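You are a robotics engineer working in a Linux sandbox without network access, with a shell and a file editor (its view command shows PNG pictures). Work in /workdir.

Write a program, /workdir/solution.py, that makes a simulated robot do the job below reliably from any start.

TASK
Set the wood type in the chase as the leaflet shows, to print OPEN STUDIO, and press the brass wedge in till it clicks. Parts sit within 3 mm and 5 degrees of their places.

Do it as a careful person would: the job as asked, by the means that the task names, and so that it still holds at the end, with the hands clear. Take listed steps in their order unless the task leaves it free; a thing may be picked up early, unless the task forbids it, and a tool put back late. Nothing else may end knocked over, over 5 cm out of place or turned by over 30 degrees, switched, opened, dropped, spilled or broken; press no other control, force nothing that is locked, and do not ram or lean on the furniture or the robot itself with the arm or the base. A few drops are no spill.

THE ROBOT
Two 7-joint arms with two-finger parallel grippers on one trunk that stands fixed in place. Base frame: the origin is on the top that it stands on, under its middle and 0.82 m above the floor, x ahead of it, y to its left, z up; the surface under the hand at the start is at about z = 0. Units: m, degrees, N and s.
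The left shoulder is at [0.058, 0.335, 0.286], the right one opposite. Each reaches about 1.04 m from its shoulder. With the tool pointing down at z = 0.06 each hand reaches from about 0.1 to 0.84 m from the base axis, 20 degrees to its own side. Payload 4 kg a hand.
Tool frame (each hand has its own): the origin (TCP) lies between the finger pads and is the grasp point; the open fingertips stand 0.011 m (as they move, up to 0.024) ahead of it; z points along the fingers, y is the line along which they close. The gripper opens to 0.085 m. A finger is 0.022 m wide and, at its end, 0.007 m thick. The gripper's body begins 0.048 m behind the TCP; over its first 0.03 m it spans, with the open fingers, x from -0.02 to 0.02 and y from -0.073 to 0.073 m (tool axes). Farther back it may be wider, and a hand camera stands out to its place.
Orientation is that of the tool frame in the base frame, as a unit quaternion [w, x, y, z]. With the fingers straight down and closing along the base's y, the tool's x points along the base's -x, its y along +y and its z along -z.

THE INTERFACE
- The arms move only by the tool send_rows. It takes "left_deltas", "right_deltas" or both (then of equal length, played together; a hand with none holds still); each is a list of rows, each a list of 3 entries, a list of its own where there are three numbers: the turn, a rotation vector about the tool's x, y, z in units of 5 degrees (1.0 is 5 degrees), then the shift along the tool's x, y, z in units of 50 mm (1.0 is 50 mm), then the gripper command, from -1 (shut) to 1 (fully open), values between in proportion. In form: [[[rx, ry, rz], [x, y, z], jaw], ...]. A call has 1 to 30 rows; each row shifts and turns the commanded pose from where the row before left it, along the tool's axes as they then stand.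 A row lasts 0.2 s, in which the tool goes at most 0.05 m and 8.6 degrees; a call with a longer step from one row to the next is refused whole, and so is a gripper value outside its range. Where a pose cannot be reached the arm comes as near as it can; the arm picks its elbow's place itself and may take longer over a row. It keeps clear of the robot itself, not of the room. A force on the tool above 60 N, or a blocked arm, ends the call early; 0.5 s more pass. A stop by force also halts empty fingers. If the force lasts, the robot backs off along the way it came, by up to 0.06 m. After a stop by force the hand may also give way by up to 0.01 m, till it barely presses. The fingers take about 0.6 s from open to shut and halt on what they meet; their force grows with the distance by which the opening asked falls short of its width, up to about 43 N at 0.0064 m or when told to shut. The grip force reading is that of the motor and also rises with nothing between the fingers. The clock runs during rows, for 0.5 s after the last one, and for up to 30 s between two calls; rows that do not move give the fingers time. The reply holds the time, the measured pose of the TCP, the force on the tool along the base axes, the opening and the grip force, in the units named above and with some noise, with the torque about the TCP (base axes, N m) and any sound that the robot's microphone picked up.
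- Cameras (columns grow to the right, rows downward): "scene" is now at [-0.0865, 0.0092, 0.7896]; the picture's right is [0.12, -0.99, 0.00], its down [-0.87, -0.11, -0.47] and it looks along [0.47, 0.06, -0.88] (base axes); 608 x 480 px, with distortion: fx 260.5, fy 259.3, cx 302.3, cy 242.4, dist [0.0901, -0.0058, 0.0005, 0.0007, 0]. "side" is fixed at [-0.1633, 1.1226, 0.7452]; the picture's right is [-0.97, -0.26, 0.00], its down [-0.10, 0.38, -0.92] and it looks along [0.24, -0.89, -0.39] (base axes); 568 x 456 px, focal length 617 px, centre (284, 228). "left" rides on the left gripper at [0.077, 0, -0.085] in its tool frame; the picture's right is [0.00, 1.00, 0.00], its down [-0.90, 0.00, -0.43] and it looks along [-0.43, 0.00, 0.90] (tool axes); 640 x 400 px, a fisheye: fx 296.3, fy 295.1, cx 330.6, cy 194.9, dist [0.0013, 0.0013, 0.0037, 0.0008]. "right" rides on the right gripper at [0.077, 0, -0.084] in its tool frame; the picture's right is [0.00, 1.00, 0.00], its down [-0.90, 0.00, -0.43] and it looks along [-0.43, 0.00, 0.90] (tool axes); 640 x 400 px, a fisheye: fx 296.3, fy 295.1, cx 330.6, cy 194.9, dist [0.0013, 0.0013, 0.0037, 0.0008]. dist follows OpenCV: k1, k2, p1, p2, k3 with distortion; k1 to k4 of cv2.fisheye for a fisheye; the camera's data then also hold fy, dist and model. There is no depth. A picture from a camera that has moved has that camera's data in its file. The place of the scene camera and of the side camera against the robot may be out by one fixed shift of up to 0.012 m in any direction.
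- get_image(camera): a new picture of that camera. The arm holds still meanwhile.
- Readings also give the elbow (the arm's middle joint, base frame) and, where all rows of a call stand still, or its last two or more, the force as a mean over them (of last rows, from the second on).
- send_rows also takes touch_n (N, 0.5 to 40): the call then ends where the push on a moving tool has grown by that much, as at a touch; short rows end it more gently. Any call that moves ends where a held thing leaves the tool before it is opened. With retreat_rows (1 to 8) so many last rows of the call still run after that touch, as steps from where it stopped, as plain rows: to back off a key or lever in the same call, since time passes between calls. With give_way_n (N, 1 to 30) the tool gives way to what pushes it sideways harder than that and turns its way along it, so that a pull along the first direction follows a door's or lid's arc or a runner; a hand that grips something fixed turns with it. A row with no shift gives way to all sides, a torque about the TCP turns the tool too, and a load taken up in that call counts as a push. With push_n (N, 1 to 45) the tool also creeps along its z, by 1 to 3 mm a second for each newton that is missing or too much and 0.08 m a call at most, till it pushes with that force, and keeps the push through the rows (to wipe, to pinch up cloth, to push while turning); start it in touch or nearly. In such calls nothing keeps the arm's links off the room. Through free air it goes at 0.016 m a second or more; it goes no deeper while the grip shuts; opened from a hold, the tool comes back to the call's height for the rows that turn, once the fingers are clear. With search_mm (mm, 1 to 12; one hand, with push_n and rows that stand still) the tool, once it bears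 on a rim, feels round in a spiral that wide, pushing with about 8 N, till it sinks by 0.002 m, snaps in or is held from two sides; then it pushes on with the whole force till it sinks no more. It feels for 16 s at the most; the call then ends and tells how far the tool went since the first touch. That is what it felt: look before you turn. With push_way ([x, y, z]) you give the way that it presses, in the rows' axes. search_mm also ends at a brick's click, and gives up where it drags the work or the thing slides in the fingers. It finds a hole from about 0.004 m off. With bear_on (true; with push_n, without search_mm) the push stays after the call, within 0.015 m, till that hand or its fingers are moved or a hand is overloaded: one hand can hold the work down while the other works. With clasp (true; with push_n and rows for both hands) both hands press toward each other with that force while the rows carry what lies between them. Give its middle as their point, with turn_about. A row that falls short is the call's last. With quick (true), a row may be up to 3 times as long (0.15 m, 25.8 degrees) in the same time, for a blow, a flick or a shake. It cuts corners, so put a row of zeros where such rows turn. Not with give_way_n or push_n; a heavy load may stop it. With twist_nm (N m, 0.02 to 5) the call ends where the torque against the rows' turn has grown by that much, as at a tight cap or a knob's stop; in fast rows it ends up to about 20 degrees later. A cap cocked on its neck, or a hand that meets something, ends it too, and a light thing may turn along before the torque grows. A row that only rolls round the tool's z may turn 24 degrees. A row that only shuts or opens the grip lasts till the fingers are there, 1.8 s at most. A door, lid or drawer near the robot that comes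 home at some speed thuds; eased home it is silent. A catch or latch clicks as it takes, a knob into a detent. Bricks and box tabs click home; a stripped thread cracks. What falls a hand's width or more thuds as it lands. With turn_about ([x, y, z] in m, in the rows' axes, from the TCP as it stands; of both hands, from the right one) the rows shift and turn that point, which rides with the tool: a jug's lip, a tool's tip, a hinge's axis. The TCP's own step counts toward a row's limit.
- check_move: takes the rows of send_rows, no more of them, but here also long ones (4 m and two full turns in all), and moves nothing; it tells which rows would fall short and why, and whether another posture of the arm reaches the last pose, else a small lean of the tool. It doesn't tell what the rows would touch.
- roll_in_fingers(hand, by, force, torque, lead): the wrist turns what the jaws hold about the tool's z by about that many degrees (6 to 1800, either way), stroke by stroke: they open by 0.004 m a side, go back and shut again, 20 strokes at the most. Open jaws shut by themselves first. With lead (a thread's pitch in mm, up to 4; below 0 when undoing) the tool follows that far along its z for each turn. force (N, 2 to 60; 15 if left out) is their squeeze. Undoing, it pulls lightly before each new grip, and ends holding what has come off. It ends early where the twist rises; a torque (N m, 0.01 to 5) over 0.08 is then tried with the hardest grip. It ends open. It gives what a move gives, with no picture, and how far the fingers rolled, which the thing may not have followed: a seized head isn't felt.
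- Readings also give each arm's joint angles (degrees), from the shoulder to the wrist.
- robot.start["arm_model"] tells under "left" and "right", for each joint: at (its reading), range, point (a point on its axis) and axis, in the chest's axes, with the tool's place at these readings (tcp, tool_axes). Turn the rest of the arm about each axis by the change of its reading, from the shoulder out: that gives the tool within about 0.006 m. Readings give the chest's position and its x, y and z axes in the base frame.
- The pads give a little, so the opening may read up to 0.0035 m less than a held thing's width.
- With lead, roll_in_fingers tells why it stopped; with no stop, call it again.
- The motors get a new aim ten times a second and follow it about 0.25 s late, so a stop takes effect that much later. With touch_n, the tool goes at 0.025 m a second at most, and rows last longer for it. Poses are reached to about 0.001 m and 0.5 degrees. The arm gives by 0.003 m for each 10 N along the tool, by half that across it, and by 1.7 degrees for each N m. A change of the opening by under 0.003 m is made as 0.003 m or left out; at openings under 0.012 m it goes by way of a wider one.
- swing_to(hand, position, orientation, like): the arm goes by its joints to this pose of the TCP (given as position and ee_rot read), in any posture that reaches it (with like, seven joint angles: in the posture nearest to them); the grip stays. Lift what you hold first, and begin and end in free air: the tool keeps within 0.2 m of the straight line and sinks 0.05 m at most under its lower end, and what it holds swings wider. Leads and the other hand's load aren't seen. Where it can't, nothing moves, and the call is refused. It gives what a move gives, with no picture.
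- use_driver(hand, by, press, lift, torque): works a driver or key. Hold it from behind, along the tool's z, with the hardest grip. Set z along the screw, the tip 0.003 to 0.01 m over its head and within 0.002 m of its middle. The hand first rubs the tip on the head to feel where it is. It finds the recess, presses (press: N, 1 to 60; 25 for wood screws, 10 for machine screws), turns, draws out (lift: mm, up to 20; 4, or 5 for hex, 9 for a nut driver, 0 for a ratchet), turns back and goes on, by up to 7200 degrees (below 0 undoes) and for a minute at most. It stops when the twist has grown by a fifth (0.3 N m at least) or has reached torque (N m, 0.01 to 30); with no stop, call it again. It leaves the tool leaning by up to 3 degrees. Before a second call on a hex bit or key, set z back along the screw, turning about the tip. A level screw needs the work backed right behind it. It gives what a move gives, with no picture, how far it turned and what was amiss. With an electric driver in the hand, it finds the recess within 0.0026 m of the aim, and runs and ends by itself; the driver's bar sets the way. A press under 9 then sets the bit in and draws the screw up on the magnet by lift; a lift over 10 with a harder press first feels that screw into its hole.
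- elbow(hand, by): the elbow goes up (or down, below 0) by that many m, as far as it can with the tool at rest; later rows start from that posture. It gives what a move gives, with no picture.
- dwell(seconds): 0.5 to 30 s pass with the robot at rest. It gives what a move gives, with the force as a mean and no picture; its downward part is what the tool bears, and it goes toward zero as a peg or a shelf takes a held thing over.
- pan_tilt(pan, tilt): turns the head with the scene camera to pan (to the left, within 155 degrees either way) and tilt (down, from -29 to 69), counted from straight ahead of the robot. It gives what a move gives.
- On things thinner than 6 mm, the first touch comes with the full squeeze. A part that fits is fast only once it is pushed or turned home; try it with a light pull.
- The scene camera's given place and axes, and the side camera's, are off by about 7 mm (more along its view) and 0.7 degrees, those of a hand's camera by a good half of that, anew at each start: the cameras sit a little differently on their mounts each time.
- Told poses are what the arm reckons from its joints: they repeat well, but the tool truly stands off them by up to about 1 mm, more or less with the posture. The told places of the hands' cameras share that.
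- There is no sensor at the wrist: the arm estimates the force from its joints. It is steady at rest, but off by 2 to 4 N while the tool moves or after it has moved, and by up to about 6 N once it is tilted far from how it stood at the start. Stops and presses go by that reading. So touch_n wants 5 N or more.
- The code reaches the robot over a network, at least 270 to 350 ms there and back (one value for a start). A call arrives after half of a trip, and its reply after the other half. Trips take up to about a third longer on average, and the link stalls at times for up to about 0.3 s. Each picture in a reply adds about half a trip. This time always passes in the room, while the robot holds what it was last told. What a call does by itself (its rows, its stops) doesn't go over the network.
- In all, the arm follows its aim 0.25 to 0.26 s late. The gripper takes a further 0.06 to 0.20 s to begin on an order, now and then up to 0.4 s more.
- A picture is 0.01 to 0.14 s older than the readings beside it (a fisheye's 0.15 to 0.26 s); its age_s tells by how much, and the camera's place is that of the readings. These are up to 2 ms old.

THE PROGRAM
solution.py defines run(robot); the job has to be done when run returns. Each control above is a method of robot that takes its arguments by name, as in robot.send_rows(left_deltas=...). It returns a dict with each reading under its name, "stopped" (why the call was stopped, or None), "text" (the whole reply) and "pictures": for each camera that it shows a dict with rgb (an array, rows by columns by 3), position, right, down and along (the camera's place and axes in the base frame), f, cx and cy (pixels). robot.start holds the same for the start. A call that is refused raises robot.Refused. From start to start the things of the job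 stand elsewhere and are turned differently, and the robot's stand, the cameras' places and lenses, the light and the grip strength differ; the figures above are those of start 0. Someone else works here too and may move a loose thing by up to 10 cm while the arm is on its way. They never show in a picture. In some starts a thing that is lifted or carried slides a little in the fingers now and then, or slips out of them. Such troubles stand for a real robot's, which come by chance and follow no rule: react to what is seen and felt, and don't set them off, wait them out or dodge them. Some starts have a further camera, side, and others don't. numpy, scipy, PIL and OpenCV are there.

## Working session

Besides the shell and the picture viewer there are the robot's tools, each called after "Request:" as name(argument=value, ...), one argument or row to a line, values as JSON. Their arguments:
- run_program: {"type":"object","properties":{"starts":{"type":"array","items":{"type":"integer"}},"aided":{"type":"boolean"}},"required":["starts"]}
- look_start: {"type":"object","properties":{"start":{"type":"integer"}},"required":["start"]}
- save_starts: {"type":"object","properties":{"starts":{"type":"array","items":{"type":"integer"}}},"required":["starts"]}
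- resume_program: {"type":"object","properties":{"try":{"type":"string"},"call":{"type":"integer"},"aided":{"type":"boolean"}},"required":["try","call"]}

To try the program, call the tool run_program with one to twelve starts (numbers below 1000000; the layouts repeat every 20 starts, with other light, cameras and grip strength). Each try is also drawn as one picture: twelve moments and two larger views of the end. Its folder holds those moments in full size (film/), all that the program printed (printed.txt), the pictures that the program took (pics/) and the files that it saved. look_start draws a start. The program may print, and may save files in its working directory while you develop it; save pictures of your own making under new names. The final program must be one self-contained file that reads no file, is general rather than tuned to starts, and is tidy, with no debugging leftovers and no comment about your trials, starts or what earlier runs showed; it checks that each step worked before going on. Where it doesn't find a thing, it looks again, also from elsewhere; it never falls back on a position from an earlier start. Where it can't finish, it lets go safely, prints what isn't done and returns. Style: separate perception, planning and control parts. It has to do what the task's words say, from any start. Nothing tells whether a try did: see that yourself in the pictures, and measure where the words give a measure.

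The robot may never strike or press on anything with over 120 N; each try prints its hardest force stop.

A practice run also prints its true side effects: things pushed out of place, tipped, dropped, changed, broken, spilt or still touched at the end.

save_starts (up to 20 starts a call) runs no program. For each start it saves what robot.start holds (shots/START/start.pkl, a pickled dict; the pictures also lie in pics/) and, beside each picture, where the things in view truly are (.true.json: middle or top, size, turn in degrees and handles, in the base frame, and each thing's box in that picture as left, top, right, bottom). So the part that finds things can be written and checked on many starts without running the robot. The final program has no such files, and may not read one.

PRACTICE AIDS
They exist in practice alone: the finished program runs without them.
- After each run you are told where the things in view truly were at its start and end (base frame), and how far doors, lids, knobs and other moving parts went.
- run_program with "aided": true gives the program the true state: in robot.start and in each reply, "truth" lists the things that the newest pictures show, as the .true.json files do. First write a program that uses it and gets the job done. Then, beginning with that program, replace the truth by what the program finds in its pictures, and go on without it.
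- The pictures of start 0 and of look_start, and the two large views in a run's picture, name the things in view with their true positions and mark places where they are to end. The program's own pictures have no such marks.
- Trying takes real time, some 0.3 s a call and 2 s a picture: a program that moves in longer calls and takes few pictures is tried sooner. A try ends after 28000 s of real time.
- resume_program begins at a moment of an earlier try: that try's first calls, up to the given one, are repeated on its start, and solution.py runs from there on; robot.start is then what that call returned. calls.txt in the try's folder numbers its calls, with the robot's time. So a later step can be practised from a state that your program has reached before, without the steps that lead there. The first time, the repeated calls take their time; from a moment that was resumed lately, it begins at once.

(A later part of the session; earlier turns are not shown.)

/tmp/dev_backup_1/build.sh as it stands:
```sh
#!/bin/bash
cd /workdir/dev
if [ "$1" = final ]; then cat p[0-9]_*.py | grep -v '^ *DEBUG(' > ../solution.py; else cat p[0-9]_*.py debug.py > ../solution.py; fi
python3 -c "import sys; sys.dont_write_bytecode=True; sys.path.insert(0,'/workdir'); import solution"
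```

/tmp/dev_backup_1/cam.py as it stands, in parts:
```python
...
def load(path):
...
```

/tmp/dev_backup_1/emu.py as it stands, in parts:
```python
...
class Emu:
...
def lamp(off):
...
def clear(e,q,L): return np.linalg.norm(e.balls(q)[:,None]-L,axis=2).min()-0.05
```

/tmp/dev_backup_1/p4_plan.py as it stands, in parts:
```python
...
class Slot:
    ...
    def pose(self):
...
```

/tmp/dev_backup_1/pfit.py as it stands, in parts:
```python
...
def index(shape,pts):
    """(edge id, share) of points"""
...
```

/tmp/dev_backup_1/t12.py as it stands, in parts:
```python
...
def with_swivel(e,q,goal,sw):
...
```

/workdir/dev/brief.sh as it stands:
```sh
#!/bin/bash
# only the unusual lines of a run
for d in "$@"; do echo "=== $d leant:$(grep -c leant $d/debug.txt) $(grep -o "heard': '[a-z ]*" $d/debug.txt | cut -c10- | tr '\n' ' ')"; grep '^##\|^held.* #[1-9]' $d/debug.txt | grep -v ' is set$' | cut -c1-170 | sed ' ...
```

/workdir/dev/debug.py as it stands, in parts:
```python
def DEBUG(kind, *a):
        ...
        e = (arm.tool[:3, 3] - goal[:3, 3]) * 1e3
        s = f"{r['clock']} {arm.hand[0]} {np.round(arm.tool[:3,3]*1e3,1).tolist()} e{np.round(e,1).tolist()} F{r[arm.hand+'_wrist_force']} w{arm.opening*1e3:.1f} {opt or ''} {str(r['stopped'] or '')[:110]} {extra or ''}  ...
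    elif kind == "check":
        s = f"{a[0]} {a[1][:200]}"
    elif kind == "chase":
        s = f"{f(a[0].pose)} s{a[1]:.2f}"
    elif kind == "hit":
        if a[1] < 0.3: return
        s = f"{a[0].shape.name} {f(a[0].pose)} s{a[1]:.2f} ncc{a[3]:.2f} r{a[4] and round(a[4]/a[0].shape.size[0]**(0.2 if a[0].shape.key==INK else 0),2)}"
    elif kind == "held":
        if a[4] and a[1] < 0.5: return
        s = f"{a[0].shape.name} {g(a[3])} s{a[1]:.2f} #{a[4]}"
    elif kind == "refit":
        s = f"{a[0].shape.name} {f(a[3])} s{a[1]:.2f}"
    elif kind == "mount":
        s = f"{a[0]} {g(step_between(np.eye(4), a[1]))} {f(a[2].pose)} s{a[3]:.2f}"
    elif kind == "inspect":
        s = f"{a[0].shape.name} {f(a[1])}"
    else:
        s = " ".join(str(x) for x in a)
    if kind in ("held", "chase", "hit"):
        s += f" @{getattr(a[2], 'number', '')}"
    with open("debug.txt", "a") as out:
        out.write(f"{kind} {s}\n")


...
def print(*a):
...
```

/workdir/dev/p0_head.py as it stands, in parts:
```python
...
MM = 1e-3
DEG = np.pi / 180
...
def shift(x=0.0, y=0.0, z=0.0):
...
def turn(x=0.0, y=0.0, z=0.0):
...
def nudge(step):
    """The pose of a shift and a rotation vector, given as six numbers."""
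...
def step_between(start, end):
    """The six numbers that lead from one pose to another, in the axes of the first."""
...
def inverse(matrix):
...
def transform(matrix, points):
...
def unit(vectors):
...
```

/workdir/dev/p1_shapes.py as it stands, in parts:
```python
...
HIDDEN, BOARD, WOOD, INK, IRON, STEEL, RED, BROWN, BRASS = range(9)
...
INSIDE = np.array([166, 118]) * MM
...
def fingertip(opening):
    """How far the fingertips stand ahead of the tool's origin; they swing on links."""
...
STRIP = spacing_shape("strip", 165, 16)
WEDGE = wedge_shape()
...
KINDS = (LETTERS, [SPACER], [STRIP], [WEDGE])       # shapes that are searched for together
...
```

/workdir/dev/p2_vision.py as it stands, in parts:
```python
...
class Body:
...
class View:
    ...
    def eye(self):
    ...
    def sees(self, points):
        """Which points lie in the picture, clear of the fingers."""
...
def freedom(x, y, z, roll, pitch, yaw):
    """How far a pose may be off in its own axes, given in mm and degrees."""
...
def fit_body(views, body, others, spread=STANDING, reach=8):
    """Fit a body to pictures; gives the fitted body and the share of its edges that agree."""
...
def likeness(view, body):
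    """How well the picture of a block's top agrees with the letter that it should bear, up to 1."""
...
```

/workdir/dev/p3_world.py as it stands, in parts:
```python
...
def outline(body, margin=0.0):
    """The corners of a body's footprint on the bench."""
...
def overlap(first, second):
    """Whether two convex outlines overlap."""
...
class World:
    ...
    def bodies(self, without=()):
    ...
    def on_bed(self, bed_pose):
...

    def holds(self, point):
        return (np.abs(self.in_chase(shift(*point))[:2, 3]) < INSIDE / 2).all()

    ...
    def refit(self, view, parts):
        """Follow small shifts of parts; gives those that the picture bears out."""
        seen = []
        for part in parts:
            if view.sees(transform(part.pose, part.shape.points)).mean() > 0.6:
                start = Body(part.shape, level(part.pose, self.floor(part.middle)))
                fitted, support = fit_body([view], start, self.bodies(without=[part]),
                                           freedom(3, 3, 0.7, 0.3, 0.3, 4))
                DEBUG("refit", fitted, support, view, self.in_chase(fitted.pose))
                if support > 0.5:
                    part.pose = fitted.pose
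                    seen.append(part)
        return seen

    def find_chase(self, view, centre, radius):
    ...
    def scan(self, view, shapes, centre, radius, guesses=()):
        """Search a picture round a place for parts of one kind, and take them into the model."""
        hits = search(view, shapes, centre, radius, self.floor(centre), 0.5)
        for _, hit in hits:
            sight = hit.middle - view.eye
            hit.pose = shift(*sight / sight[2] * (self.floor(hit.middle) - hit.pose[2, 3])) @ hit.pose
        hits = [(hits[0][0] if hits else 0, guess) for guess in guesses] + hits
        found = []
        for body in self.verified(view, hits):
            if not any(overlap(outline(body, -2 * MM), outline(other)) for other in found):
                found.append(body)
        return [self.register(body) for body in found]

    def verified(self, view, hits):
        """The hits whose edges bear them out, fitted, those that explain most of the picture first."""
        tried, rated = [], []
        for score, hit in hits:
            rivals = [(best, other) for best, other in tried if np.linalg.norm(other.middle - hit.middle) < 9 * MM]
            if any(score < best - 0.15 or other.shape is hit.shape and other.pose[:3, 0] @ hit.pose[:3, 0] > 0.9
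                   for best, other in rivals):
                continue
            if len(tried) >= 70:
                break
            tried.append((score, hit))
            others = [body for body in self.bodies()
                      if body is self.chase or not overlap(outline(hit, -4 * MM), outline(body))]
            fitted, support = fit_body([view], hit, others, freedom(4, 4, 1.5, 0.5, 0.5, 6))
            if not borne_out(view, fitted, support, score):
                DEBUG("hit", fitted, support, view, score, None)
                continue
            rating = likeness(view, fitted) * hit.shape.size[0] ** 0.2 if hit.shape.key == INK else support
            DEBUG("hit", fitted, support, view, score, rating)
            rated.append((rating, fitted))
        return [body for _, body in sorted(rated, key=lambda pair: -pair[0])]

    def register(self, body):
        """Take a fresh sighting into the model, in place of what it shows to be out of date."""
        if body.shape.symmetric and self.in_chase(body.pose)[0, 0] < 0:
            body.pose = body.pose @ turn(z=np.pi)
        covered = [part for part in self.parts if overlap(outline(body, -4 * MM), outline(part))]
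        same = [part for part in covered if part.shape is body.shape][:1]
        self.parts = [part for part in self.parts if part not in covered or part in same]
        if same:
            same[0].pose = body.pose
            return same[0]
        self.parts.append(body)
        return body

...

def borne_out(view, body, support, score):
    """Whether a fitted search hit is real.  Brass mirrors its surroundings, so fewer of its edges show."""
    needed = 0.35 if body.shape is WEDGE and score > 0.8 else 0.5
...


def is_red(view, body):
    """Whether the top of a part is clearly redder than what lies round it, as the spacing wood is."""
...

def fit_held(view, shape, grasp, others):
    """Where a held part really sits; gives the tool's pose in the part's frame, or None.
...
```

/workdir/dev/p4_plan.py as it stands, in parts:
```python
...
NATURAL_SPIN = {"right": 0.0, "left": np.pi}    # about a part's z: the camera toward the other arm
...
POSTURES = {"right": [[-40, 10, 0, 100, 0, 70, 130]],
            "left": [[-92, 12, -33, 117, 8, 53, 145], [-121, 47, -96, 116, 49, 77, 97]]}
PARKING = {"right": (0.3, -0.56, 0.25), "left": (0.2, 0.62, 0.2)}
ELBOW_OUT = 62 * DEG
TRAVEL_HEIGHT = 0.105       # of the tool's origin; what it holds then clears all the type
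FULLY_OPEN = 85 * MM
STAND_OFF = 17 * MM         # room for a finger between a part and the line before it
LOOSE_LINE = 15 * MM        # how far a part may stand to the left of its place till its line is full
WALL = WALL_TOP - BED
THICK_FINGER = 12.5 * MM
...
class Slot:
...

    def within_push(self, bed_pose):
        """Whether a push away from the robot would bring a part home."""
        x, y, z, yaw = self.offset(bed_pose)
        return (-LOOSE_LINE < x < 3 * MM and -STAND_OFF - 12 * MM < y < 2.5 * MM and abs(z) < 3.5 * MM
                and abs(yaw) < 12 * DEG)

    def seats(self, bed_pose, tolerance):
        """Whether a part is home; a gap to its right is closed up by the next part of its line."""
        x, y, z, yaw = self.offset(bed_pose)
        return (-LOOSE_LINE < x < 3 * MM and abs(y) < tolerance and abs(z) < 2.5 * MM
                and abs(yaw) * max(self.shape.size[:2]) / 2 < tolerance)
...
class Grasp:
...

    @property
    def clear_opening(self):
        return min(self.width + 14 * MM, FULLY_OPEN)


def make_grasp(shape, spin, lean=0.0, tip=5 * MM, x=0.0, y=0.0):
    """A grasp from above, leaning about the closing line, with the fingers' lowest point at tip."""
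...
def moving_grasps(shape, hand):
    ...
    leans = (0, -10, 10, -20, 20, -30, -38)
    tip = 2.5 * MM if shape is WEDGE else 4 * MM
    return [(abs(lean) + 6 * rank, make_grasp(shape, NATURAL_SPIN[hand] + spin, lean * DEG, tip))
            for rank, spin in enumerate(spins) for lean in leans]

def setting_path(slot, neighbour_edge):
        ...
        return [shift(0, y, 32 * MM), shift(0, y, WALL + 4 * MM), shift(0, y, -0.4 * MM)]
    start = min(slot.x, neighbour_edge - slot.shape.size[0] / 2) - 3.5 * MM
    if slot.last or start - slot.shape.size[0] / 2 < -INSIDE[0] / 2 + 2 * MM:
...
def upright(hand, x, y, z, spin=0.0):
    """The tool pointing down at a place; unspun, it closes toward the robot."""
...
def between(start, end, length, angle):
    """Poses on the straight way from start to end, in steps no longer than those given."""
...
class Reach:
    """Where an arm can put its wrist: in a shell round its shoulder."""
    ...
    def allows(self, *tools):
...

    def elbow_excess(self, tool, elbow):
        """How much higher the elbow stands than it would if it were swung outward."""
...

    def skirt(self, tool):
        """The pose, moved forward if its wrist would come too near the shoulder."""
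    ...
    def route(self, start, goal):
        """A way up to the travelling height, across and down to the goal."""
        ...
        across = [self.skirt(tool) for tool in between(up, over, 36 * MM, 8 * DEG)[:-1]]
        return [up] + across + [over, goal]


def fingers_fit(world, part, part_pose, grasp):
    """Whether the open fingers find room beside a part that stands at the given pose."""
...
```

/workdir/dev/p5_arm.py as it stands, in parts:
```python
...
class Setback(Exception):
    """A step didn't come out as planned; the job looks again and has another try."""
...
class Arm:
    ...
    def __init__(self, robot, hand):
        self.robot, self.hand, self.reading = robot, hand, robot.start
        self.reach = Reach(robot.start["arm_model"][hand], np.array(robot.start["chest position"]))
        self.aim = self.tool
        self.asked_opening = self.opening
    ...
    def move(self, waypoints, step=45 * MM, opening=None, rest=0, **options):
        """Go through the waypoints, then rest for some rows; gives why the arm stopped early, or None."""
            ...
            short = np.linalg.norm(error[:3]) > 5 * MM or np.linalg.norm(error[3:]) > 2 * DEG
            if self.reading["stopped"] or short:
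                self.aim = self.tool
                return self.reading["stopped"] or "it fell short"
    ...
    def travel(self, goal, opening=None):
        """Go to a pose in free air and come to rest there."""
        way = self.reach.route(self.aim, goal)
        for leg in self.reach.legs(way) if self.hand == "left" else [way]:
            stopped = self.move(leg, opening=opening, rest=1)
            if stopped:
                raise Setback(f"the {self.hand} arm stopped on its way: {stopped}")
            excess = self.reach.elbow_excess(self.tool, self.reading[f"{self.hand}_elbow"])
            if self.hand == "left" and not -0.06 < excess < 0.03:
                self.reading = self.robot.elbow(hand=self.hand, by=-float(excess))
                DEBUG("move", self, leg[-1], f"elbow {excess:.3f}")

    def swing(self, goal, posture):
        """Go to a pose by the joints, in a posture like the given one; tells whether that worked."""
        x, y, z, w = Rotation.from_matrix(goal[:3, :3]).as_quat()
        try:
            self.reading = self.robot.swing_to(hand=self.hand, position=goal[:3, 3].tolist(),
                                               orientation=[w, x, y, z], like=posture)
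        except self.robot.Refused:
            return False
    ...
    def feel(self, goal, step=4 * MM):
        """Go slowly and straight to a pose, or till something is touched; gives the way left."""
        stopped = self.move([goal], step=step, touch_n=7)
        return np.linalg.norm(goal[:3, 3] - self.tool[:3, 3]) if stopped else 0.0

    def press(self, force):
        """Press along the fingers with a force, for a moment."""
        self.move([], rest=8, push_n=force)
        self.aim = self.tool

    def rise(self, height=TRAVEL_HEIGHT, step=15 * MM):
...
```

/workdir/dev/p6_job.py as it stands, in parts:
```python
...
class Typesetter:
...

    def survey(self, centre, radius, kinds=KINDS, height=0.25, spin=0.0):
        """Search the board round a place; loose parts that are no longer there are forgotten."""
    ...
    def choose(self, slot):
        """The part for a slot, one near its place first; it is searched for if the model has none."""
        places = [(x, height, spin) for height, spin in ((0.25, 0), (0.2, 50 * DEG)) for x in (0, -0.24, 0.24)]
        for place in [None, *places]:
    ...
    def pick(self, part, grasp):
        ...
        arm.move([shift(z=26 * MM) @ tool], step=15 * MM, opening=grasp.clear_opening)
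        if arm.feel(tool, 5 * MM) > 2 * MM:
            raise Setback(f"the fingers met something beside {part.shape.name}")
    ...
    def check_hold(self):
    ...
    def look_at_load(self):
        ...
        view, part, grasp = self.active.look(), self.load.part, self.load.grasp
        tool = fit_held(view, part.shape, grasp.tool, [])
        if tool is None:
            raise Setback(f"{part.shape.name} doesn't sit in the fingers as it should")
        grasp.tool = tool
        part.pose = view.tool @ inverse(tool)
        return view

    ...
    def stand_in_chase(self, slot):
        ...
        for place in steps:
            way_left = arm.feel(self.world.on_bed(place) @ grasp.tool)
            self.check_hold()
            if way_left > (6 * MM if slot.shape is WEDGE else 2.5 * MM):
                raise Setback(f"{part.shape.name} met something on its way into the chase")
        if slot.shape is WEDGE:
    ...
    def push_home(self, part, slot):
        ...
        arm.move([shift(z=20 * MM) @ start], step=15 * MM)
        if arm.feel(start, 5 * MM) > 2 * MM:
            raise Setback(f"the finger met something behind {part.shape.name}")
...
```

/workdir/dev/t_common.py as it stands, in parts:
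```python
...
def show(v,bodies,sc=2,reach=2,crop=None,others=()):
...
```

```bash
cd /workdir/dev; python3 - <<'E'
s=open('p4_plan.py').read()
s=s.replace("ELBOW_OUT = 62 * DEG\n","ELBOW_OUT = np.array([56, 68, 82]) * DEG        # from upright: at least, at best and at most\n")
s=s.replace('''LOOSE_LINE = 15 * MM        # how far a part may stand to the left of its place till its line is full
''','')
s=s.replace('''        return (-LOOSE_LINE < x < 3 * MM and -STAND_OFF - 12 * MM < y < 2.5 * MM and abs(z) < 3.5 * MM
                and abs(yaw) < 12 * DEG)''','''        return (self.in_line(x) and -STAND_OFF - 12 * MM < y < 2.5 * MM and abs(z) < 3.5 * MM
                and abs(yaw) < 12 * DEG)''')
s=s.replace('''        """Whether a part is home; a gap to its right is closed up by the next part of its line."""''','''        """Whether a part is home."""''')
s=s.replace('''        return (-LOOSE_LINE < x < 3 * MM and abs(y) < tolerance''','''        return (self.in_line(x) and abs(y) < tolerance''')
s=s.replace('''    def within_push(self''','''    def in_line(self, x):
        """Whether an offset along the line is harmless: the next part closes up any gap."""
        return (self.shape.size[0] - INSIDE[0]) / 2 - self.x - 3 * MM < x < 3 * MM

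    def within_push(self''')
old=s[s.index('    def elbow_excess'):s.index('    def skirt')]
s=s.replace(old,'')
s=s.replace('''def fingers_fit(''','''class Linkage:
    """The joints of an arm, for foreseeing where its elbow goes while the tool follows a way."""

    def __init__(self, model, chest, tool):
        self.points, self.axes = np.array(model["point"]) + chest, np.array(model["axis"])
        self.angles, self.tool = np.array(model["at"]) * DEG, tool

    def forward(self, angles):
        """The tool's pose, and a point and the axis of each joint."""
        link, points, axes = np.eye(4), [], []
        for point, axis, change in zip(self.points, self.axes, angles - self.angles):
            points.append(transform(link, point))
            axes.append(link[:3, :3] @ axis)
            link = link @ shift(*point) @ turn(*axis * change) @ shift(*-point)
        return link @ self.tool, np.array(points), np.array(axes)

    def follow(self, angles, goal):
        """The joint angles after the least motion that takes the tool to a pose nearby."""
        for _ in range(3):
            tool, points, axes = self.forward(angles)
            error = step_between(tool, goal).reshape(2, 3) @ tool[:3, :3].T
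            slopes = np.hstack([np.cross(axes, tool[:3, 3] - points), axes])
            angles = angles + slopes @ np.linalg.solve(slopes.T @ slopes + 1e-5 * np.eye(6), error.ravel())
        return angles

    def swivel(self, angles):
        """How far the elbow is swung to the left from upright, and the rise that takes it to its best."""
        shoulder, elbow, wrist = self.forward(angles)[1][1::2]
        axis = unit(wrist - shoulder)
        up = unit([0, 0, 1] - axis * axis[2])
        high, out = (elbow - shoulder) @ up, (elbow - shoulder) @ np.cross(up, axis)
        return np.arctan2(out, high), (np.hypot(out, high) * np.cos(ELBOW_OUT[1]) - high) * up[2]

    def steps_with_elbow_out(self, angles, way):
        """How many poses of a way can be followed before the elbow has to be swung out again."""
        for count, tool in enumerate(way):
            angles = self.follow(angles, tool)
            if not ELBOW_OUT[0] < self.swivel(angles)[0] < ELBOW_OUT[2]:
                return max(count, 1)
        return len(way)


def fingers_fit(''')
s=s.replace('''        return [up] + across + [over, goal]''','''        return between(start, up, 36 * MM, 8 * DEG) + across + [over] + between(over, goal, 36 * MM, 8 * DEG)''')
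s=s.replace('''    tip = 2.5 * MM if shape is WEDGE else 4 * MM
    return [(abs(lean) + 6 * rank, make_grasp(shape, NATURAL_SPIN[hand] + spin, lean * DEG, tip))
            for rank, spin in enumerate(spins) for lean in leans]''','''    tips = (2.5 * MM,) if shape is WEDGE else (4 * MM, WALL + 0.8 * MM)
    return [(abs(lean) + 6 * rank + tip / MM, make_grasp(shape, NATURAL_SPIN[hand] + spin, lean * DEG, tip))
            for rank, spin in enumerate(spins) for lean in leans for tip in tips]''')
s=s.replace('''neighbour_edge - slot.shape.size[0] / 2) - 3.5 * MM''','''neighbour_edge - slot.shape.size[0] / 2) - 5 * MM''')
open('p4_plan.py','w').write(s)

s=open('p5_arm.py').read()
s=s.replace('''        self.reach = Reach(robot.start["arm_model"][hand], np.array(robot.start["chest position"]))
''','''        model, chest = robot.start["arm_model"][hand], np.array(robot.start["chest position"])
        self.reach, self.linkage = Reach(model, chest), Linkage(model, chest, self.tool)
''')
s=s.replace('''    def holds(self''','''    @property
    def angles(self):
        return np.array(self.reading[f"{self.hand}_joint angles"]) * DEG

    def holds(self''')
old=s[s.index('        way = self.reach.route(self.aim, goal)'):s.index('    def swing(')]
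s=s.replace(old,'''        way = self.reach.route(self.aim, goal)
        while way:
            count = self.mind_elbow(way) if self.hand == "left" else len(way)
            stopped = self.move(way[:count], opening=opening, rest=int(count == len(way)))
            if stopped:
                raise Setback(f"the {self.hand} arm stopped on its way: {stopped}")
            way = way[count:]

    def mind_elbow(self, way):
        """Swing the elbow out again if the way asks for it; gives how many poses may then follow."""
        rise = self.linkage.swivel(self.angles)[1]
        if abs(rise) > 0.02 and self.linkage.steps_with_elbow_out(self.angles, way) < min(len(way), 4):
            self.reading = self.robot.elbow(hand=self.hand, by=float(rise))
            DEBUG("move", self, self.aim, f"elbow {rise:.3f}")
        return self.linkage.steps_with_elbow_out(self.angles, way)

''')
s=s.replace('''            if self.reading["stopped"] or short:
''','''            if self.reading["stopped"] or (short and not options):
''')
s=s.replace('''        stopped = self.move([goal], step=step, touch_n=7)
        return np.linalg.norm(goal[:3, 3] - self.tool[:3, 3]) if stopped else 0.0
''','''        self.move([goal], step=step, touch_n=7)
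        return np.linalg.norm(goal[:3, 3] - self.tool[:3, 3])
''')
s=s.replace('''        self.move([], rest=8, push_n=force)
        self.aim = self.tool
''','''        self.move([], rest=8, push_n=force)
        self.aim = self.tool
''')
open('p5_arm.py','w').write(s)

s=open('p3_world.py').read()
s=s[:s.index('def fit_held')]+'''def fit_held(view, shape, grasp):
    """Where a held part sits now; gives the tool's pose in the part's frame.

    The grasp as it was made is the better guess unless the picture clearly shows a slide.
    """
    closing = np.abs(grasp[:3, 1]) > 0.7
    pads = shift(z=fingertip(shape.size[1]) - 10 * MM)
    gripped = view.tool @ inverse(grasp)
    fits = []
    for pitch, x, z in itertools.product((0, -12, 12, -25, 25), (0, -7, 7), (0, 6)):
        slide = pads @ shift(x * MM, 0, z * MM) @ turn(y=pitch * DEG) @ inverse(pads)
        spread = np.r_[np.where(closing, 0.7 * MM, 4 * MM), np.where(closing, 6 if fits else 1.5, 0.7) * DEG]
        fits.append(fit_body([view], Body(shape, view.tool @ slide @ inverse(grasp)), [], spread, reach=16))
        DEBUG("held", *fits[-1], view, step_between(gripped, fits[-1][0].pose), len(fits) - 1)
        if fits[0][1] > 0.45:
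            break
    fitted, support = max(fits, key=lambda fit: fit[1])
    if support < (0.45 if len(fits) == 1 else 0.8):
        return grasp
    change = step_between(gripped, fitted.pose)
    small = np.linalg.norm(change[:3]) < 2.5 * MM and np.linalg.norm(change[3:]) < 3 * DEG
    return inverse(gripped @ nudge(change / 2 if small else change)) @ view.tool


'''
s=s.replace('''                    part.pose = fitted.pose
                    seen.append(part)
''','''                    part.pose = fitted.pose
                if support > 0.5 or (part.shape is STRIP and support == 0 and is_red(view, part)):
                    seen.append(part)
''')
s=s.replace('''        """Follow small shifts of parts; gives those that the picture bears out."""''','''        """Follow small shifts of parts; gives those that the picture bears out.

        The strip is lower than the type, so between two lines it shows by its colour alone.
        """''')
s=s.replace('''        hits = [(hits[0][0] if hits else 0, guess) for guess in guesses] + hits
        found = []
        for body in self.verified(view, hits):''','''        found = []
        for body in self.verified(view, guesses, hits):''')
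old=s[s.index('    def verified'):s.index('    def register')]
s=s.replace(old,'''    def verified(self, view, guesses, hits):
        """The guesses and hits that the picture bears out, fitted, the most convincing first."""
        tried, rated = [], []
        for score, hit in [(None, guess) for guess in guesses] + hits:
            rivals = [(best, other) for best, other in tried if np.linalg.norm(other.middle - hit.middle) < 9 * MM]
            if score and (len(tried) >= 70 or any(
                    score < best - 0.15 or (other.shape is hit.shape and other.pose[:3, 0] @ hit.pose[:3, 0] > 0.9)
                    for best, other in rivals)):
                continue
            if score:
                tried.append((score, hit))
            others = [body for body in self.bodies()
                      if body is self.chase or not overlap(outline(hit, -4 * MM), outline(body))]
            fitted, support = fit_body([view], hit, others, freedom(4, 4, 1.5, 0.5, 0.5, 6))
            rating = conviction(view, fitted, support, score)
            DEBUG("hit", fitted, support, view, score, rating)
            if rating > 0:
                rated.append((rating, fitted))
        return [body for _, body in sorted(rated, key=lambda pair: -pair[0])]

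''')
old=s[s.index('def borne_out'):s.index('def is_red')]
s=s.replace(old,'''def conviction(view, body, support, score):
    """How sure a fitted body is to be real, or 0; score is that of its search, None if it was expected.

    Brass mirrors its surroundings, so fewer of its edges show.  Gloss can wash a letter out,
    so an expected one is given the benefit of the doubt.  A narrow block explains less.
    """
    needed = 0.35 if body.shape is WEDGE and (score is None or score > 0.8) else 0.5
    if (support < needed or view.sees(transform(body.pose, body.shape.points)).mean() < 0.6
            or is_red(view, body) != (body.shape.key == BROWN)):
        return 0.0
    if body.shape.key != INK:
        return support
    similar = likeness(view, body)
    if similar < (0.55 if score else 0.3):
        return 0.0
    return (similar + 0.5 * support + (0 if score else 0.08)) * (body.shape.size[0] / (30 * MM)) ** 0.2


''')
open('p3_world.py','w').write(s)

s=open('debug.py').read()
s=s.replace('''ncc{a[3]:.2f} r{a[4] and round(a[4]/a[0].shape.size[0]**(0.2 if a[0].shape.key==INK else 0),2)}"''','''ncc{a[3] or 0:.2f} r{a[4]:.2f}"''')
s=s.replace('''    if kind in ("held", "chase", "hit"):
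        s += f" @{getattr(a[2], 'number', '')}"
''','')
open('debug.py','w').write(s)

s=open('p6_job.py').read()
s=s.replace('''        tool = fit_held(view, part.shape, grasp.tool, [])
        if tool is None:
            raise Setback(f"{part.shape.name} doesn't sit in the fingers as it should")
        grasp.tool = tool
        part.pose = view.tool @ inverse(tool)
''','''        grasp.tool = fit_held(view, part.shape, grasp.tool)
        part.pose = view.tool @ inverse(grasp.tool)
''')
s=s.replace('''            way_left = arm.feel(self.world.on_bed(place) @ grasp.tool)
            self.check_hold()
            if way_left > (6 * MM if slot.shape is WEDGE else 2.5 * MM):
                raise''','''            before = arm.aim
            way_left = arm.feel(self.world.on_bed(place) @ grasp.tool)
            self.check_hold()
            if way_left > (6 * MM if slot.shape is WEDGE else 4 * MM):
                arm.move([before], step=5 * MM)
                raise''')
s=s.replace("arm.feel(tool, 5 * MM) > 2 * MM","arm.feel(tool, 5 * MM) > 4 * MM").replace("arm.feel(start, 5 * MM) > 2 * MM","arm.feel(start, 5 * MM) > 4 * MM")
s=s.replace("kinds=KINDS, height=0.25","kinds=KINDS, height=0.22").replace("((0.25, 0), (0.2, 50 * DEG))","((0.22, 0), (0.19, 50 * DEG))")
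open('p6_job.py','w').write(s)
E
./build.sh; cat > t17.py <<'E'
from t12 import *
st=pickle.load(open('/workdir/shots/8/start.pkl','rb')); e=Emu(st,'left')
model,chest=st['arm_model']['left'],np.array(st['chest position']); R=Reach(model,chest); K=Linkage(model,chest,e.T0)
q=np.array(POSTURES['left'][1])*DEG; rng=np.random.default_rng(0); cur=K.forward(q)[0]; worst=[];n=0;calls=0;el=[]
for i in range(60):
    g=R.skirt(upright('left',rng.uniform(.2,.38),rng.uniform(-.2,.5),rng.choice([.105,.105,.17,.22]),rng.choice([0,0,0,1,-1,np.pi/2])))
    if not R.allows(g): continue
    way=R.route(cur,g); n+=1
    while way:
        rise=K.swivel(q)[1]
        if abs(rise)>.02 and K.steps_with_elbow_out(q,way)<min(len(way),4): q=with_swivel(e,q,K.forward(q)[0],68); calls+=1
        c=K.steps_with_elbow_out(q,way); calls+=1
        for t in way[:c]: q=K.follow(q,t); worst.append(min(clear(e,q,L) for L in Ls)); el.append([*K.forward(q)[1][3],K.swivel(q)[0]/DEG,*(q/DEG)])
        way=way[c:]
    cur=g
print(n,calls,np.round(min(worst),3)); print(np.min(el,0)); print(np.max(el,0))
E
python3 t17.py
```

```text
60 247 0.023
[  -0.11    0.14    0.42   56.1  -119.53   40.99 -125.02   60.     35.84   59.16 -115.45]
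[  0.45   0.71   0.61  81.89  33.55  72.78 -69.65 139.96  72.56  97.53 107.37]
```

```bash
cd /workdir/dev; python3 - <<'E'
from t12 import *
st=pickle.load(open('/workdir/shots/8/start.pkl','rb')); e=Emu(st,'left')
for q in ([-22,28,-97,115,31,72,4],[-23, 24, -92, 115, 26, 68, 11],[-60, 38, -121, 126, 32, 78, 16]): print(round(min(clear(e,np.array(q)*DEG,L) for L in Ls),3), round(clear(e,np.array(q)*DEG,lamp(np.array([-.05,.15,0]))),3))
E
```

```text
0.007 0.007
0.011 0.011
0.078 0.078
```

Request:
run_program(
  starts=[21,22,24,25,26,27],
)

```text
start 21: the program ran to its end; ended at 722 s after 457 calls; force stops 0; side effects: none; picture: runs/014_start21/film.png
truly, at the start (base frame, m): type chase middle [0.292, 0.147, 0.034], turned -89.0 degrees; letter o block middle [0.288, 0.367, 0.038], turned -89.0 degrees; letter p block middle [0.358, 0.498, 0.038], turned -89.0 degrees; letter e block middle [0.217, 0.301, 0.038], turned -89.0 degrees; letter n block middle [0.287, 0.432, 0.038], turned -89.0 degrees; letter s block middle [0.214, 0.496, 0.038], turned -89.0 degrees; letter t block middle [0.361, 0.303, 0.038], turned -89.0 degrees; letter u block middle [0.359, 0.433, 0.038], turned -89.0 degrees; letter d block middle [0.215, 0.431, 0.038], turned -89.0 degrees; letter i block middle [0.289, 0.302, 0.038], turned -89.0 degrees; letter o block middle [0.216, 0.366, 0.038], turned -89.0 degrees; end spacer middle [0.365, -0.027, 0.036], turned -89.0 degrees; spacing strip middle [0.291, -0.113, 0.036], turned -89.0 degrees; locking wedge middle [0.226, -0.114, 0.037], turned -89.0 degrees; medium bottle pump middle [0.66, 0.535, 0.163], slid to -0.0 (shut 0.0, open 0.014); type setting leaflet middle [0.518, 0.001, 0.143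], turned -84.0 degrees
truly, at the end (base frame, m): type chase middle [0.292, 0.147, 0.034], turned -89.0 degrees; letter o block middle [0.332, 0.08, 0.042], turned -89.0 degrees; letter p block middle [0.331, 0.11, 0.042], turned -89.0 degrees; letter e block middle [0.331, 0.14, 0.042], turned -89.0 degrees; letter n block middle [0.33, 0.17, 0.042], turned -89.0 degrees; letter s block middle [0.275, 0.079, 0.042], turned -89.0 degrees; letter t block middle [0.275, 0.109, 0.042], turned -89.0 degrees; letter u block middle [0.274, 0.139, 0.042], turned -89.0 degrees; letter d block middle [0.274, 0.169, 0.042], turned -89.0 degrees; letter i block middle [0.274, 0.191, 0.042], turned -89.0 degrees; letter o block middle [0.273, 0.213, 0.042], turned -89.0 degrees; end spacer middle [0.33, 0.207, 0.04], turned -89.0 degrees; spacing strip middle [0.303, 0.147, 0.04], turned -89.0 degrees; locking wedge middle [0.243, 0.146, 0.042], turned -89.0 degrees; tube cap middle [0.238, 0.571, 0.021], turned 91.0 degrees; paint tube middle [0.238, 0.642, 0.011], turned 91.0 degrees
truly, parts that move: medium bottle pump slides from 0 (shut) to 14 (open) mm: -0 at the start, -0 to -0 on the way, -0 at the end
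moving O to a place within better reach
O is set
P is set
E is set
N is set
spacer is set
strip is set
moving S to a place within better reach
S is set
T is set
U is set
moving D to a place within better reach
D is set
I is set
moving O to a place within better reach
O is set
OPEN STUDIO is set and the wedge has clicked home

start 22: the program ran to its end; ended at 354 s after 222 calls; force stops 0; side effects: none; picture: runs/014_start22/film.png
truly, at the start (base frame, m): type chase middle [0.281, 0.081, 0.034], turned -88.0 degrees; letter o block middle [0.273, 0.301, 0.038], turned -88.0 degrees; letter p block middle [0.34, 0.434, 0.038], turned -88.0 degrees; letter e block middle [0.204, 0.234, 0.038], turned -88.0 degrees; letter n block middle [0.271, 0.366, 0.038], turned -88.0 degrees; letter s block middle [0.197, 0.428, 0.038], turned -88.0 degrees; letter t block middle [0.348, 0.239, 0.038], turned -88.0 degrees; letter u block middle [0.343, 0.369, 0.038], turned -88.0 degrees; letter d block middle [0.199, 0.363, 0.038], turned -88.0 degrees; letter i block middle [0.276, 0.236, 0.038], turned -88.0 degrees; letter o block middle [0.201, 0.298, 0.038], turned -88.0 degrees; end spacer middle [0.358, -0.091, 0.036], turned -88.0 degrees; spacing strip middle [0.286, -0.179, 0.036], turned -88.0 degrees; locking wedge middle [0.221, -0.181, 0.037], turned -88.0 degrees; type setting leaflet middle [0.518, -0.035, 0.143], turned -93.0 degrees; letter l block middle [0.345, 0.304, 0.038], turned -88.0 degrees
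truly, at the end (base frame, m): type chase middle [0.281, 0.081, 0.034], turned -88.0 degrees; letter o block middle [0.323, 0.015, 0.042], turned -88.0 degrees; letter p block middle [0.322, 0.045, 0.042], turned -88.0 degrees; letter e block middle [0.321, 0.075, 0.042], turned -88.0 degrees; letter n block middle [0.319, 0.105, 0.042], turned -88.0 degrees; letter s block middle [0.197, 0.428, 0.038], turned -88.0 degrees; letter t block middle [0.348, 0.239, 0.038], turned -88.0 degrees; letter u block middle [0.343, 0.369, 0.038], turned -88.0 degrees; letter d block middle [0.199, 0.363, 0.038], turned -88.0 degrees; letter i block middle [0.276, 0.236, 0.038], turned -88.0 degrees; letter o block middle [0.201, 0.298, 0.038], turned -88.0 degrees; end spacer middle [0.318, 0.142, 0.04], turned -88.0 degrees; spacing strip middle [0.292, 0.082, 0.04], turned -88.0 degrees; locking wedge middle [0.221, -0.181, 0.037], turned -88.0 degrees; paint tube middle [0.238, 0.592, 0.011], turned 91.0 degrees; tube cap middle [0.238, 0.521, 0.021], turned 91.0 degrees
truly, parts that move: hair dryer power switch turns from 0 (shut) to 50 (open) degrees: -0 at the start, -0 to -0 on the way, -0 at the end
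O is set
P is set
E is set
moving N to a place within better reach
N is set
spacer is set
not done, because strip is out of reach; still to be set: strip, S, T, U, D, I, O, wedge

start 24: the program ran to its end; ended at 791 s after 514 calls; force stops 0; side effects: none; picture: runs/014_start24/film.png
truly, at the start (base frame, m): type chase middle [0.273, 0.004, 0.034], turned -89.0 degrees; letter o block middle [0.268, 0.224, 0.038], turned -89.0 degrees; letter p block middle [0.337, 0.356, 0.038], turned -89.0 degrees; letter e block middle [0.198, 0.157, 0.038], turned -89.0 degrees; letter n block middle [0.267, 0.289, 0.038], turned -89.0 degrees; letter s block middle [0.193, 0.352, 0.038], turned -89.0 degrees; letter t block middle [0.342, 0.161, 0.038], turned -89.0 degrees; letter u block middle [0.339, 0.291, 0.038], turned -89.0 degrees; letter d block middle [0.195, 0.287, 0.038], turned -89.0 degrees; letter i block middle [0.27, 0.159, 0.038], turned -89.0 degrees; letter o block middle [0.196, 0.222, 0.038], turned -89.0 degrees; end spacer middle [0.347, -0.169, 0.036], turned -89.0 degrees; spacing strip middle [0.274, -0.256, 0.036], turned -89.0 degrees; locking wedge middle [0.209, -0.257, 0.037], turned -89.0 degrees; filbert brush middle [0.648, 0.253, 0.144], turned 126.0 degrees; medium bottle pump middle [0.66, 0.385, 0.163], slid to -0.0 (shut 0.0, open 0.014)
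truly, at the end (base frame, m): type chase middle [0.273, 0.003, 0.034], turned -89.0 degrees; letter o block middle [0.314, -0.064, 0.042], turned -89.0 degrees; letter p block middle [0.313, -0.034, 0.042], turned -89.0 degrees; letter e block middle [0.313, -0.004, 0.042], turned -89.0 degrees; letter n block middle [0.312, 0.026, 0.042], turned -89.0 degrees; letter s block middle [0.258, -0.065, 0.042], turned -89.0 degrees; letter t block middle [0.257, -0.035, 0.042], turned -89.0 degrees; letter u block middle [0.256, -0.005, 0.042], turned -89.0 degrees; letter d block middle [0.256, 0.025, 0.042], turned -89.0 degrees; letter i block middle [0.255, 0.047, 0.042], turned -89.0 degrees; letter o block middle [0.255, 0.071, 0.042], turned -89.0 degrees; end spacer middle [0.311, 0.064, 0.04], turned -89.0 degrees; spacing strip middle [0.284, 0.004, 0.04], turned -89.0 degrees; locking wedge middle [0.225, 0.002, 0.042], turned -89.0 degrees; paint tube middle [0.238, 0.492, 0.011], turned 91.0 degrees; paint tube middle [0.286, 0.492, 0.011], turned 91.0 degrees
truly, parts that move: medium bottle pump slides from 0 (shut) to 14 (open) mm: -0 at the start, -0 to -0 on the way, -0 at the end
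O is set
P is set
E is set
N is set
spacer is set
another try: strip met something on its way into the chase
strip is set
moving S to a place within better reach
S is set
T is set
U is set
D is set
I is set
O is set
OPEN STUDIO is set and the wedge has clicked home

start 25: the program ran to its end; ended at 713 s after 455 calls; force stops 0; side effects: none; picture: runs/014_start25/film.png
truly, at the start (base frame, m): type chase middle [0.28, 0.088, 0.034], turned -92.0 degrees; letter o block middle [0.287, 0.308, 0.038], turned -92.0 degrees; letter p block middle [0.363, 0.435, 0.038], turned -92.0 degrees; letter e block middle [0.213, 0.245, 0.038], turned -92.0 degrees; letter n block middle [0.289, 0.373, 0.038], turned -92.0 degrees; letter s block middle [0.219, 0.44, 0.038], turned -92.0 degrees; letter t block middle [0.357, 0.24, 0.038], turned -92.0 degrees; letter u block middle [0.361, 0.37, 0.038], turned -92.0 degrees; letter d block middle [0.217, 0.375, 0.038], turned -92.0 degrees; letter i block middle [0.285, 0.243, 0.038], turned -92.0 degrees; letter o block middle [0.215, 0.31, 0.038], turned -92.0 degrees; end spacer middle [0.344, -0.089, 0.036], turned -92.0 degrees; spacing strip middle [0.266, -0.172, 0.036], turned -92.0 degrees; locking wedge middle [0.201, -0.17, 0.037], turned -92.0 degrees; muller middle [0.473, 0.485, 0.052], turned -90.0 degrees; type setting leaflet middle [0.534, -0.006, 0.143], turned -91.0 degrees
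truly, at the end (base frame, m): type chase middle [0.28, 0.088, 0.034], turned -92.0 degrees; letter o block middle [0.317, 0.019, 0.042], turned -92.0 degrees; letter p block middle [0.318, 0.049, 0.042], turned -92.0 degrees; letter e block middle [0.319, 0.079, 0.042], turned -92.0 degrees; letter n block middle [0.32, 0.109, 0.042], turned -92.0 degrees; letter s block middle [0.26, 0.02, 0.042], turned -92.0 degrees; letter t block middle [0.261, 0.05, 0.042], turned -92.0 degrees; letter u block middle [0.262, 0.08, 0.042], turned -92.0 degrees; letter d block middle [0.264, 0.111, 0.042], turned -92.0 degrees; letter i block middle [0.285, 0.243, 0.038], turned -92.0 degrees; letter o block middle [0.215, 0.31, 0.038], turned -92.0 degrees; end spacer middle [0.321, 0.146, 0.04], turned -92.0 degrees; spacing strip middle [0.291, 0.088, 0.04], turned -92.0 degrees; locking wedge middle [0.201, -0.17, 0.037], turned -92.0 degrees; paint tube middle [0.238, 0.592, 0.011], turned 91.0 degrees; tube cap middle [0.238, 0.521, 0.021], turned 91.0 degrees
O is set
P is set
E is set
moving N to a place within better reach
N is set
spacer is set
strip is set
moving S to a place within better reach
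another try: the right arm stopped on its way: stopped in row 4 (right hand): the held thing left the tool; the commanded pose is now the measured one
spacer is no longer in its place
spacer is set
S is set
T is set
U is set
moving D to a place within better reach
D is set
another try: I is not where it was
another try: the fingers missed I
another try: I is not where it was
another try: I is not where it was
another try: I is not where it was
another try: I is not where it was
not done, because I would not go into its place; still to be set: I, O, wedge

start 26: the program ran to its end; ended at 165 s after 100 calls; force stops 0; side effects: none; picture: runs/014_start26/film.png
truly, at the start (base frame, m): type chase middle [0.292, -0.002, 0.034], turned -88.0 degrees; letter o block middle [0.285, 0.218, 0.038], turned -88.0 degrees; letter p block middle [0.352, 0.35, 0.038], turned -88.0 degrees; letter e block middle [0.215, 0.15, 0.038], turned -88.0 degrees; letter n block middle [0.282, 0.283, 0.038], turned -88.0 degrees; letter s block middle [0.208, 0.345, 0.038], turned -88.0 degrees; letter t block middle [0.359, 0.155, 0.038], turned -88.0 degrees; letter u block middle [0.354, 0.285, 0.038], turned -88.0 degrees; letter d block middle [0.21, 0.28, 0.038], turned -88.0 degrees; letter i block middle [0.287, 0.153, 0.038], turned -88.0 degrees; letter o block middle [0.213, 0.215, 0.038], turned -88.0 degrees; end spacer middle [0.368, -0.174, 0.036], turned -88.0 degrees; spacing strip middle [0.296, -0.262, 0.036], turned -88.0 degrees; locking wedge middle [0.231, -0.264, 0.037], turned -88.0 degrees; letter l block middle [0.356, 0.22, 0.038], turned -88.0 degrees; filbert brush middle [0.648, 0.253, 0.144], turned 126.0 degrees
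truly, at the end (base frame, m): type chase middle [0.292, -0.002, 0.034], turned -88.0 degrees; letter o block middle [0.334, -0.068, 0.042], turned -88.0 degrees; letter p block middle [0.332, 0.327, 0.038], turned -92.0 degrees; letter e block middle [0.215, 0.15, 0.038], turned -88.0 degrees; letter n block middle [0.282, 0.283, 0.038], turned -88.0 degrees; letter s block middle [0.208, 0.345, 0.038], turned -88.0 degrees; letter t block middle [0.359, 0.155, 0.038], turned -88.0 degrees; letter u block middle [0.354, 0.285, 0.038], turned -88.0 degrees; letter d block middle [0.21, 0.28, 0.038], turned -88.0 degrees; letter i block middle [0.287, 0.153, 0.038], turned -88.0 degrees; letter o block middle [0.213, 0.215, 0.038], turned -88.0 degrees; end spacer middle [0.368, -0.174, 0.036], turned -88.0 degrees; spacing strip middle [0.296, -0.262, 0.036], turned -88.0 degrees; locking wedge middle [0.231, -0.264, 0.037], turned -88.0 degrees; paint tube middle [0.238, 0.492, 0.011], turned 91.0 degrees; paint tube middle [0.286, 0.492, 0.011], turned 91.0 degrees
O is set
another try: P is not where it was
not done, because P is out of reach; still to be set: P, E, N, spacer, strip, S, T, U, D, I, O, wedge

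start 27: the program ran to its end; ended at 698 s after 454 calls; force stops 0; side effects: none; picture: runs/014_start27/film.png
truly, at the start (base frame, m): type chase middle [0.27, 0.052, 0.034], turned -90.0 degrees; letter o block middle [0.27, 0.272, 0.038], turned -90.0 degrees; letter p block middle [0.342, 0.402, 0.038], turned -90.0 degrees; letter e block middle [0.198, 0.207, 0.038], turned -90.0 degrees; letter n block middle [0.27, 0.337, 0.038], turned -90.0 degrees; letter s block middle [0.198, 0.402, 0.038], turned -90.0 degrees; letter t block middle [0.342, 0.207, 0.038], turned -90.0 degrees; letter u block middle [0.342, 0.337, 0.038], turned -90.0 degrees; letter d block middle [0.198, 0.337, 0.038], turned -90.0 degrees; letter i block middle [0.27, 0.207, 0.038], turned -90.0 degrees; letter o block middle [0.198, 0.272, 0.038], turned -90.0 degrees; end spacer middle [0.34, -0.123, 0.036], turned -90.0 degrees; spacing strip middle [0.265, -0.208, 0.036], turned -90.0 degrees; locking wedge middle [0.2, -0.208, 0.037], turned -90.0 degrees; filbert brush middle [0.598, 0.303, 0.144], turned 126.0 degrees; medium bottle pump middle [0.61, 0.435, 0.163], slid to -0.0 (shut 0.0, open 0.014)
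truly, at the end (base frame, m): type chase middle [0.27, 0.052, 0.034], turned -90.0 degrees; letter o block middle [0.309, -0.016, 0.042], turned -90.0 degrees; letter p block middle [0.309, 0.014, 0.042], turned -90.0 degrees; letter e block middle [0.309, 0.044, 0.042], turned -90.0 degrees; letter n block middle [0.309, 0.074, 0.042], turned -90.0 degrees; letter s block middle [0.253, -0.016, 0.042], turned -90.0 degrees; letter t block middle [0.253, 0.014, 0.042], turned -90.0 degrees; letter u block middle [0.253, 0.044, 0.042], turned -90.0 degrees; letter d block middle [0.253, 0.074, 0.042], turned -90.0 degrees; letter i block middle [0.253, 0.096, 0.042], turned -90.0 degrees; letter o block middle [0.253, 0.119, 0.042], turned -90.0 degrees; end spacer middle [0.309, 0.111, 0.04], turned -90.0 degrees; spacing strip middle [0.281, 0.051, 0.04], turned -90.0 degrees; locking wedge middle [0.222, 0.052, 0.042], turned -90.0 degrees; paint tube middle [0.188, 0.542, 0.011], turned 91.0 degrees; paint tube middle [0.236, 0.542, 0.011], turned 91.0 degrees
truly, parts that move: medium bottle pump slides from 0 (shut) to 14 (open) mm: -0 at the start, -0 to -0 on the way, -0 at the end; hair dryer power switch turns from 0 (shut) to 50 (open) degrees: -0 at the start, -0 to -0 on the way, -0 at the end
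O is set
P is set
E is set
N is set
spacer is set
strip is set
moving S to a place within better reach
S is set
T is set
U is set
D is set
I is set
O is set
OPEN STUDIO is set and the wedge has clicked home
```

```bash
cd /workdir; dev/brief.sh runs/014*; f(){ sed 's/ J\[.*//; s/ tilt 0\.[0-9]//' | cut -c1-130; }; grep 'strip' runs/014_start22/debug.txt | tail -8 | f; echo; grep -B7 -A3 'strip met' runs/014_start24/debug.txt | f; echo; grep -B3 -m1 -A1 'held thing' runs/014_start25/debug.txt | f; grep 'hit I\|## ano.* I' runs/014_start25/debug.txt | grep -v 'r0.00' | tail -22 | f
```

```text
=== runs/014_start21 leant:0 snap 
## moving O|## moving S|## moving D|## moving O|## OPEN STUDIO is set and the wedge has clicked home|
=== runs/014_start22 leant:0 
## moving N|## not done, because strip is out of reach; still to be set: strip, S, T, U, D, I, O, wedge|
=== runs/014_start24 leant:0 snap 
## another try: strip met something on its way into the chase|## moving S|## OPEN STUDIO is set and the wedge has clicked home|
=== runs/014_start25 leant:0 
## moving N|## moving S|## another try: the right arm stopped on its way: stopped in row 4 (right hand): the held thing left the tool; the commanded pose is now the measured one|## spacer is no longer in its place|## moving D|## another try: I is not where it was|## another try: the fingers missed I|## another try: I is not where it was|## another try: I is not where it was|## another try: I is not where it was|## another try: I is not where it was|## not done, because I would not go into its place; still to be set: I, O, wedge|
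=== runs/014_start26 leant:0 
## another try: P is not where it was|## not done, because P is out of reach; still to be set: P, E, N, spacer, strip, S, T, U, D, I, O, wedge|
=== runs/014_start27 leant:0 snap 
## moving S|## OPEN STUDIO is set and the wedge has clicked home|
hit strip [275.5 82.2 30.0] yaw 92.52 s0.96 ncc0.92 r0.96
hit strip [276.1 70.4 30.0] yaw 92.55 s0.94 ncc0.78 r0.94
inspect strip [-1.8 -6.0 -0.1] yaw 0.05
hit strip [292.8 83.1 30.3] yaw -87.58 s0.93 ncc0.00 r0.93
hit strip [292.8 83.1 30.3] yaw 92.42 s0.94 ncc0.75 r0.94
hit strip [293.3 70.8 30.2] yaw 92.44 s0.95 ncc0.75 r0.95
inspect strip [10.3 11.0 0.1] yaw -0.03
## not done, because strip is out of reach; still to be set: strip, S, T, U, D, I, O, wedge

move 371.7 l [267.0, 2.4, 105.0] e[-0.2, -1.2, 0.0] F[0.4, -1.4, -0.1] w16.1   
held strip [-0.2, 0.7, -0.2, -0.2, -0.1, 0.3] s1.00 #0
chase [272.8 3.2 26.1] yaw -88.60 s0.82
move 373.6 l [266.0, 1.5, 91.5] e[-0.4, -1.4, -0.1] F[-0.8, -1.1, -1.3] w16.1   
move 375.4 l [266.5, 1.8, 74.8] e[0.1, -1.1, 0.2] F[0.4, 0.0, 0.8] w16.1 {'touch_n': 7}  
move 377.3 l [266.2, 2.6, 66.4] e[-0.2, -0.3, 7.2] F[-0.4, -1.6, 0.0] w16.1 {'touch_n': 7} stopped in row 4 (left hand): the force
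move 378.5 l [266.3, 1.5, 74.2] e[-0.1, -1.4, -0.4] F[0.7, -2.0, -0.6] w16.1   
## another try: strip met something on its way into the chase
move 380.1 l [266.3, 2.0, 104.4] e[-0.1, -0.9, -0.6] F[0.6, -0.3, -0.2] w16.1   
move 382.9 l [273.3, -257.9, 102.6] e[-0.1, -1.2, -2.4] F[0.6, -2.2, -0.6] w16.1   
move 384.2 l [272.8, -257.5, 79.6] e[-0.6, -0.8, -2.0] F[-0.9, -0.3, 0.4] w16.1   

move 382.2 r [275.7, -54.3, 60.8] e[0.2, -0.3, -0.1] F[-1.1, -0.4, 0.4] w53.6 {'touch_n': 7}  
move 384.1 r [275.7, -54.3, 61.1] e[0.2, -0.3, 0.2] F[-0.5, -0.4, 1.0] w40.0   
move 385.5 r [275.2, -53.8, 105.3] e[-0.3, 0.2, 0.3] F[0.0, 0.3, 0.4] w40.0   
move 387.1 r [243.4, 25.5, 104.6] e[-0.4, -0.7, -0.4] F[-1.2, 0.3, 0.8] w0.0  stopped in row 4 (right hand): the held thing left t
## another try: the right arm stopped on its way: stopped in row 4 (right hand): the held thing left the tool; the commanded pose 
hit I [470.1 -3.3 26.0] yaw 171.65 s0.72 ncc0.57 r0.98
hit I [470.9 5.4 26.0] yaw -3.18 s0.81 ncc0.55 r1.04
hit I [462.6 128.4 26.0] yaw -1.00 s0.50 ncc0.53 r0.90
hit I [470.8 5.8 26.0] yaw 172.18 s0.72 ncc0.52 r0.96
## another try: I is not where it was
hit I [463.0 128.4 26.0] yaw 179.10 s0.50 ncc0.00 r0.98
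hit I [470.4 -1.9 26.0] yaw -2.70 s0.65 ncc0.59 r0.99
hit I [469.9 -10.9 26.0] yaw -1.63 s0.62 ncc0.58 r0.93
hit I [470.1 -2.8 26.0] yaw 171.64 s0.72 ncc0.58 r1.00
hit I [471.5 10.1 26.0] yaw -2.68 s0.77 ncc0.56 r1.05
hit I [341.0 62.6 26.0] yaw -1.65 s0.65 ncc0.53 r0.84
## another try: I is not where it was
hit I [471.3 9.8 26.0] yaw -2.87 s0.81 ncc0.58 r1.08
hit I [469.7 -4.7 26.0] yaw 171.53 s0.80 ncc0.57 r1.03
hit I [470.5 -2.2 26.0] yaw -1.92 s0.65 ncc0.57 r0.98
hit I [470.8 7.3 26.0] yaw 171.99 s0.64 ncc0.54 r0.95
hit I [340.9 63.8 26.0] yaw -1.55 s0.59 ncc0.51 r0.82
## another try: I is not where it was
hit I [470.2 -3.1 26.0] yaw 171.44 s0.76 ncc0.58 r1.01
hit I [341.6 76.0 26.0] yaw -1.71 s0.80 ncc0.58 r1.02
hit I [470.9 -0.5 26.0] yaw -2.22 s0.67 ncc0.58 r1.01
hit I [463.3 140.5 26.0] yaw -0.95 s0.50 ncc0.55 r0.87
```

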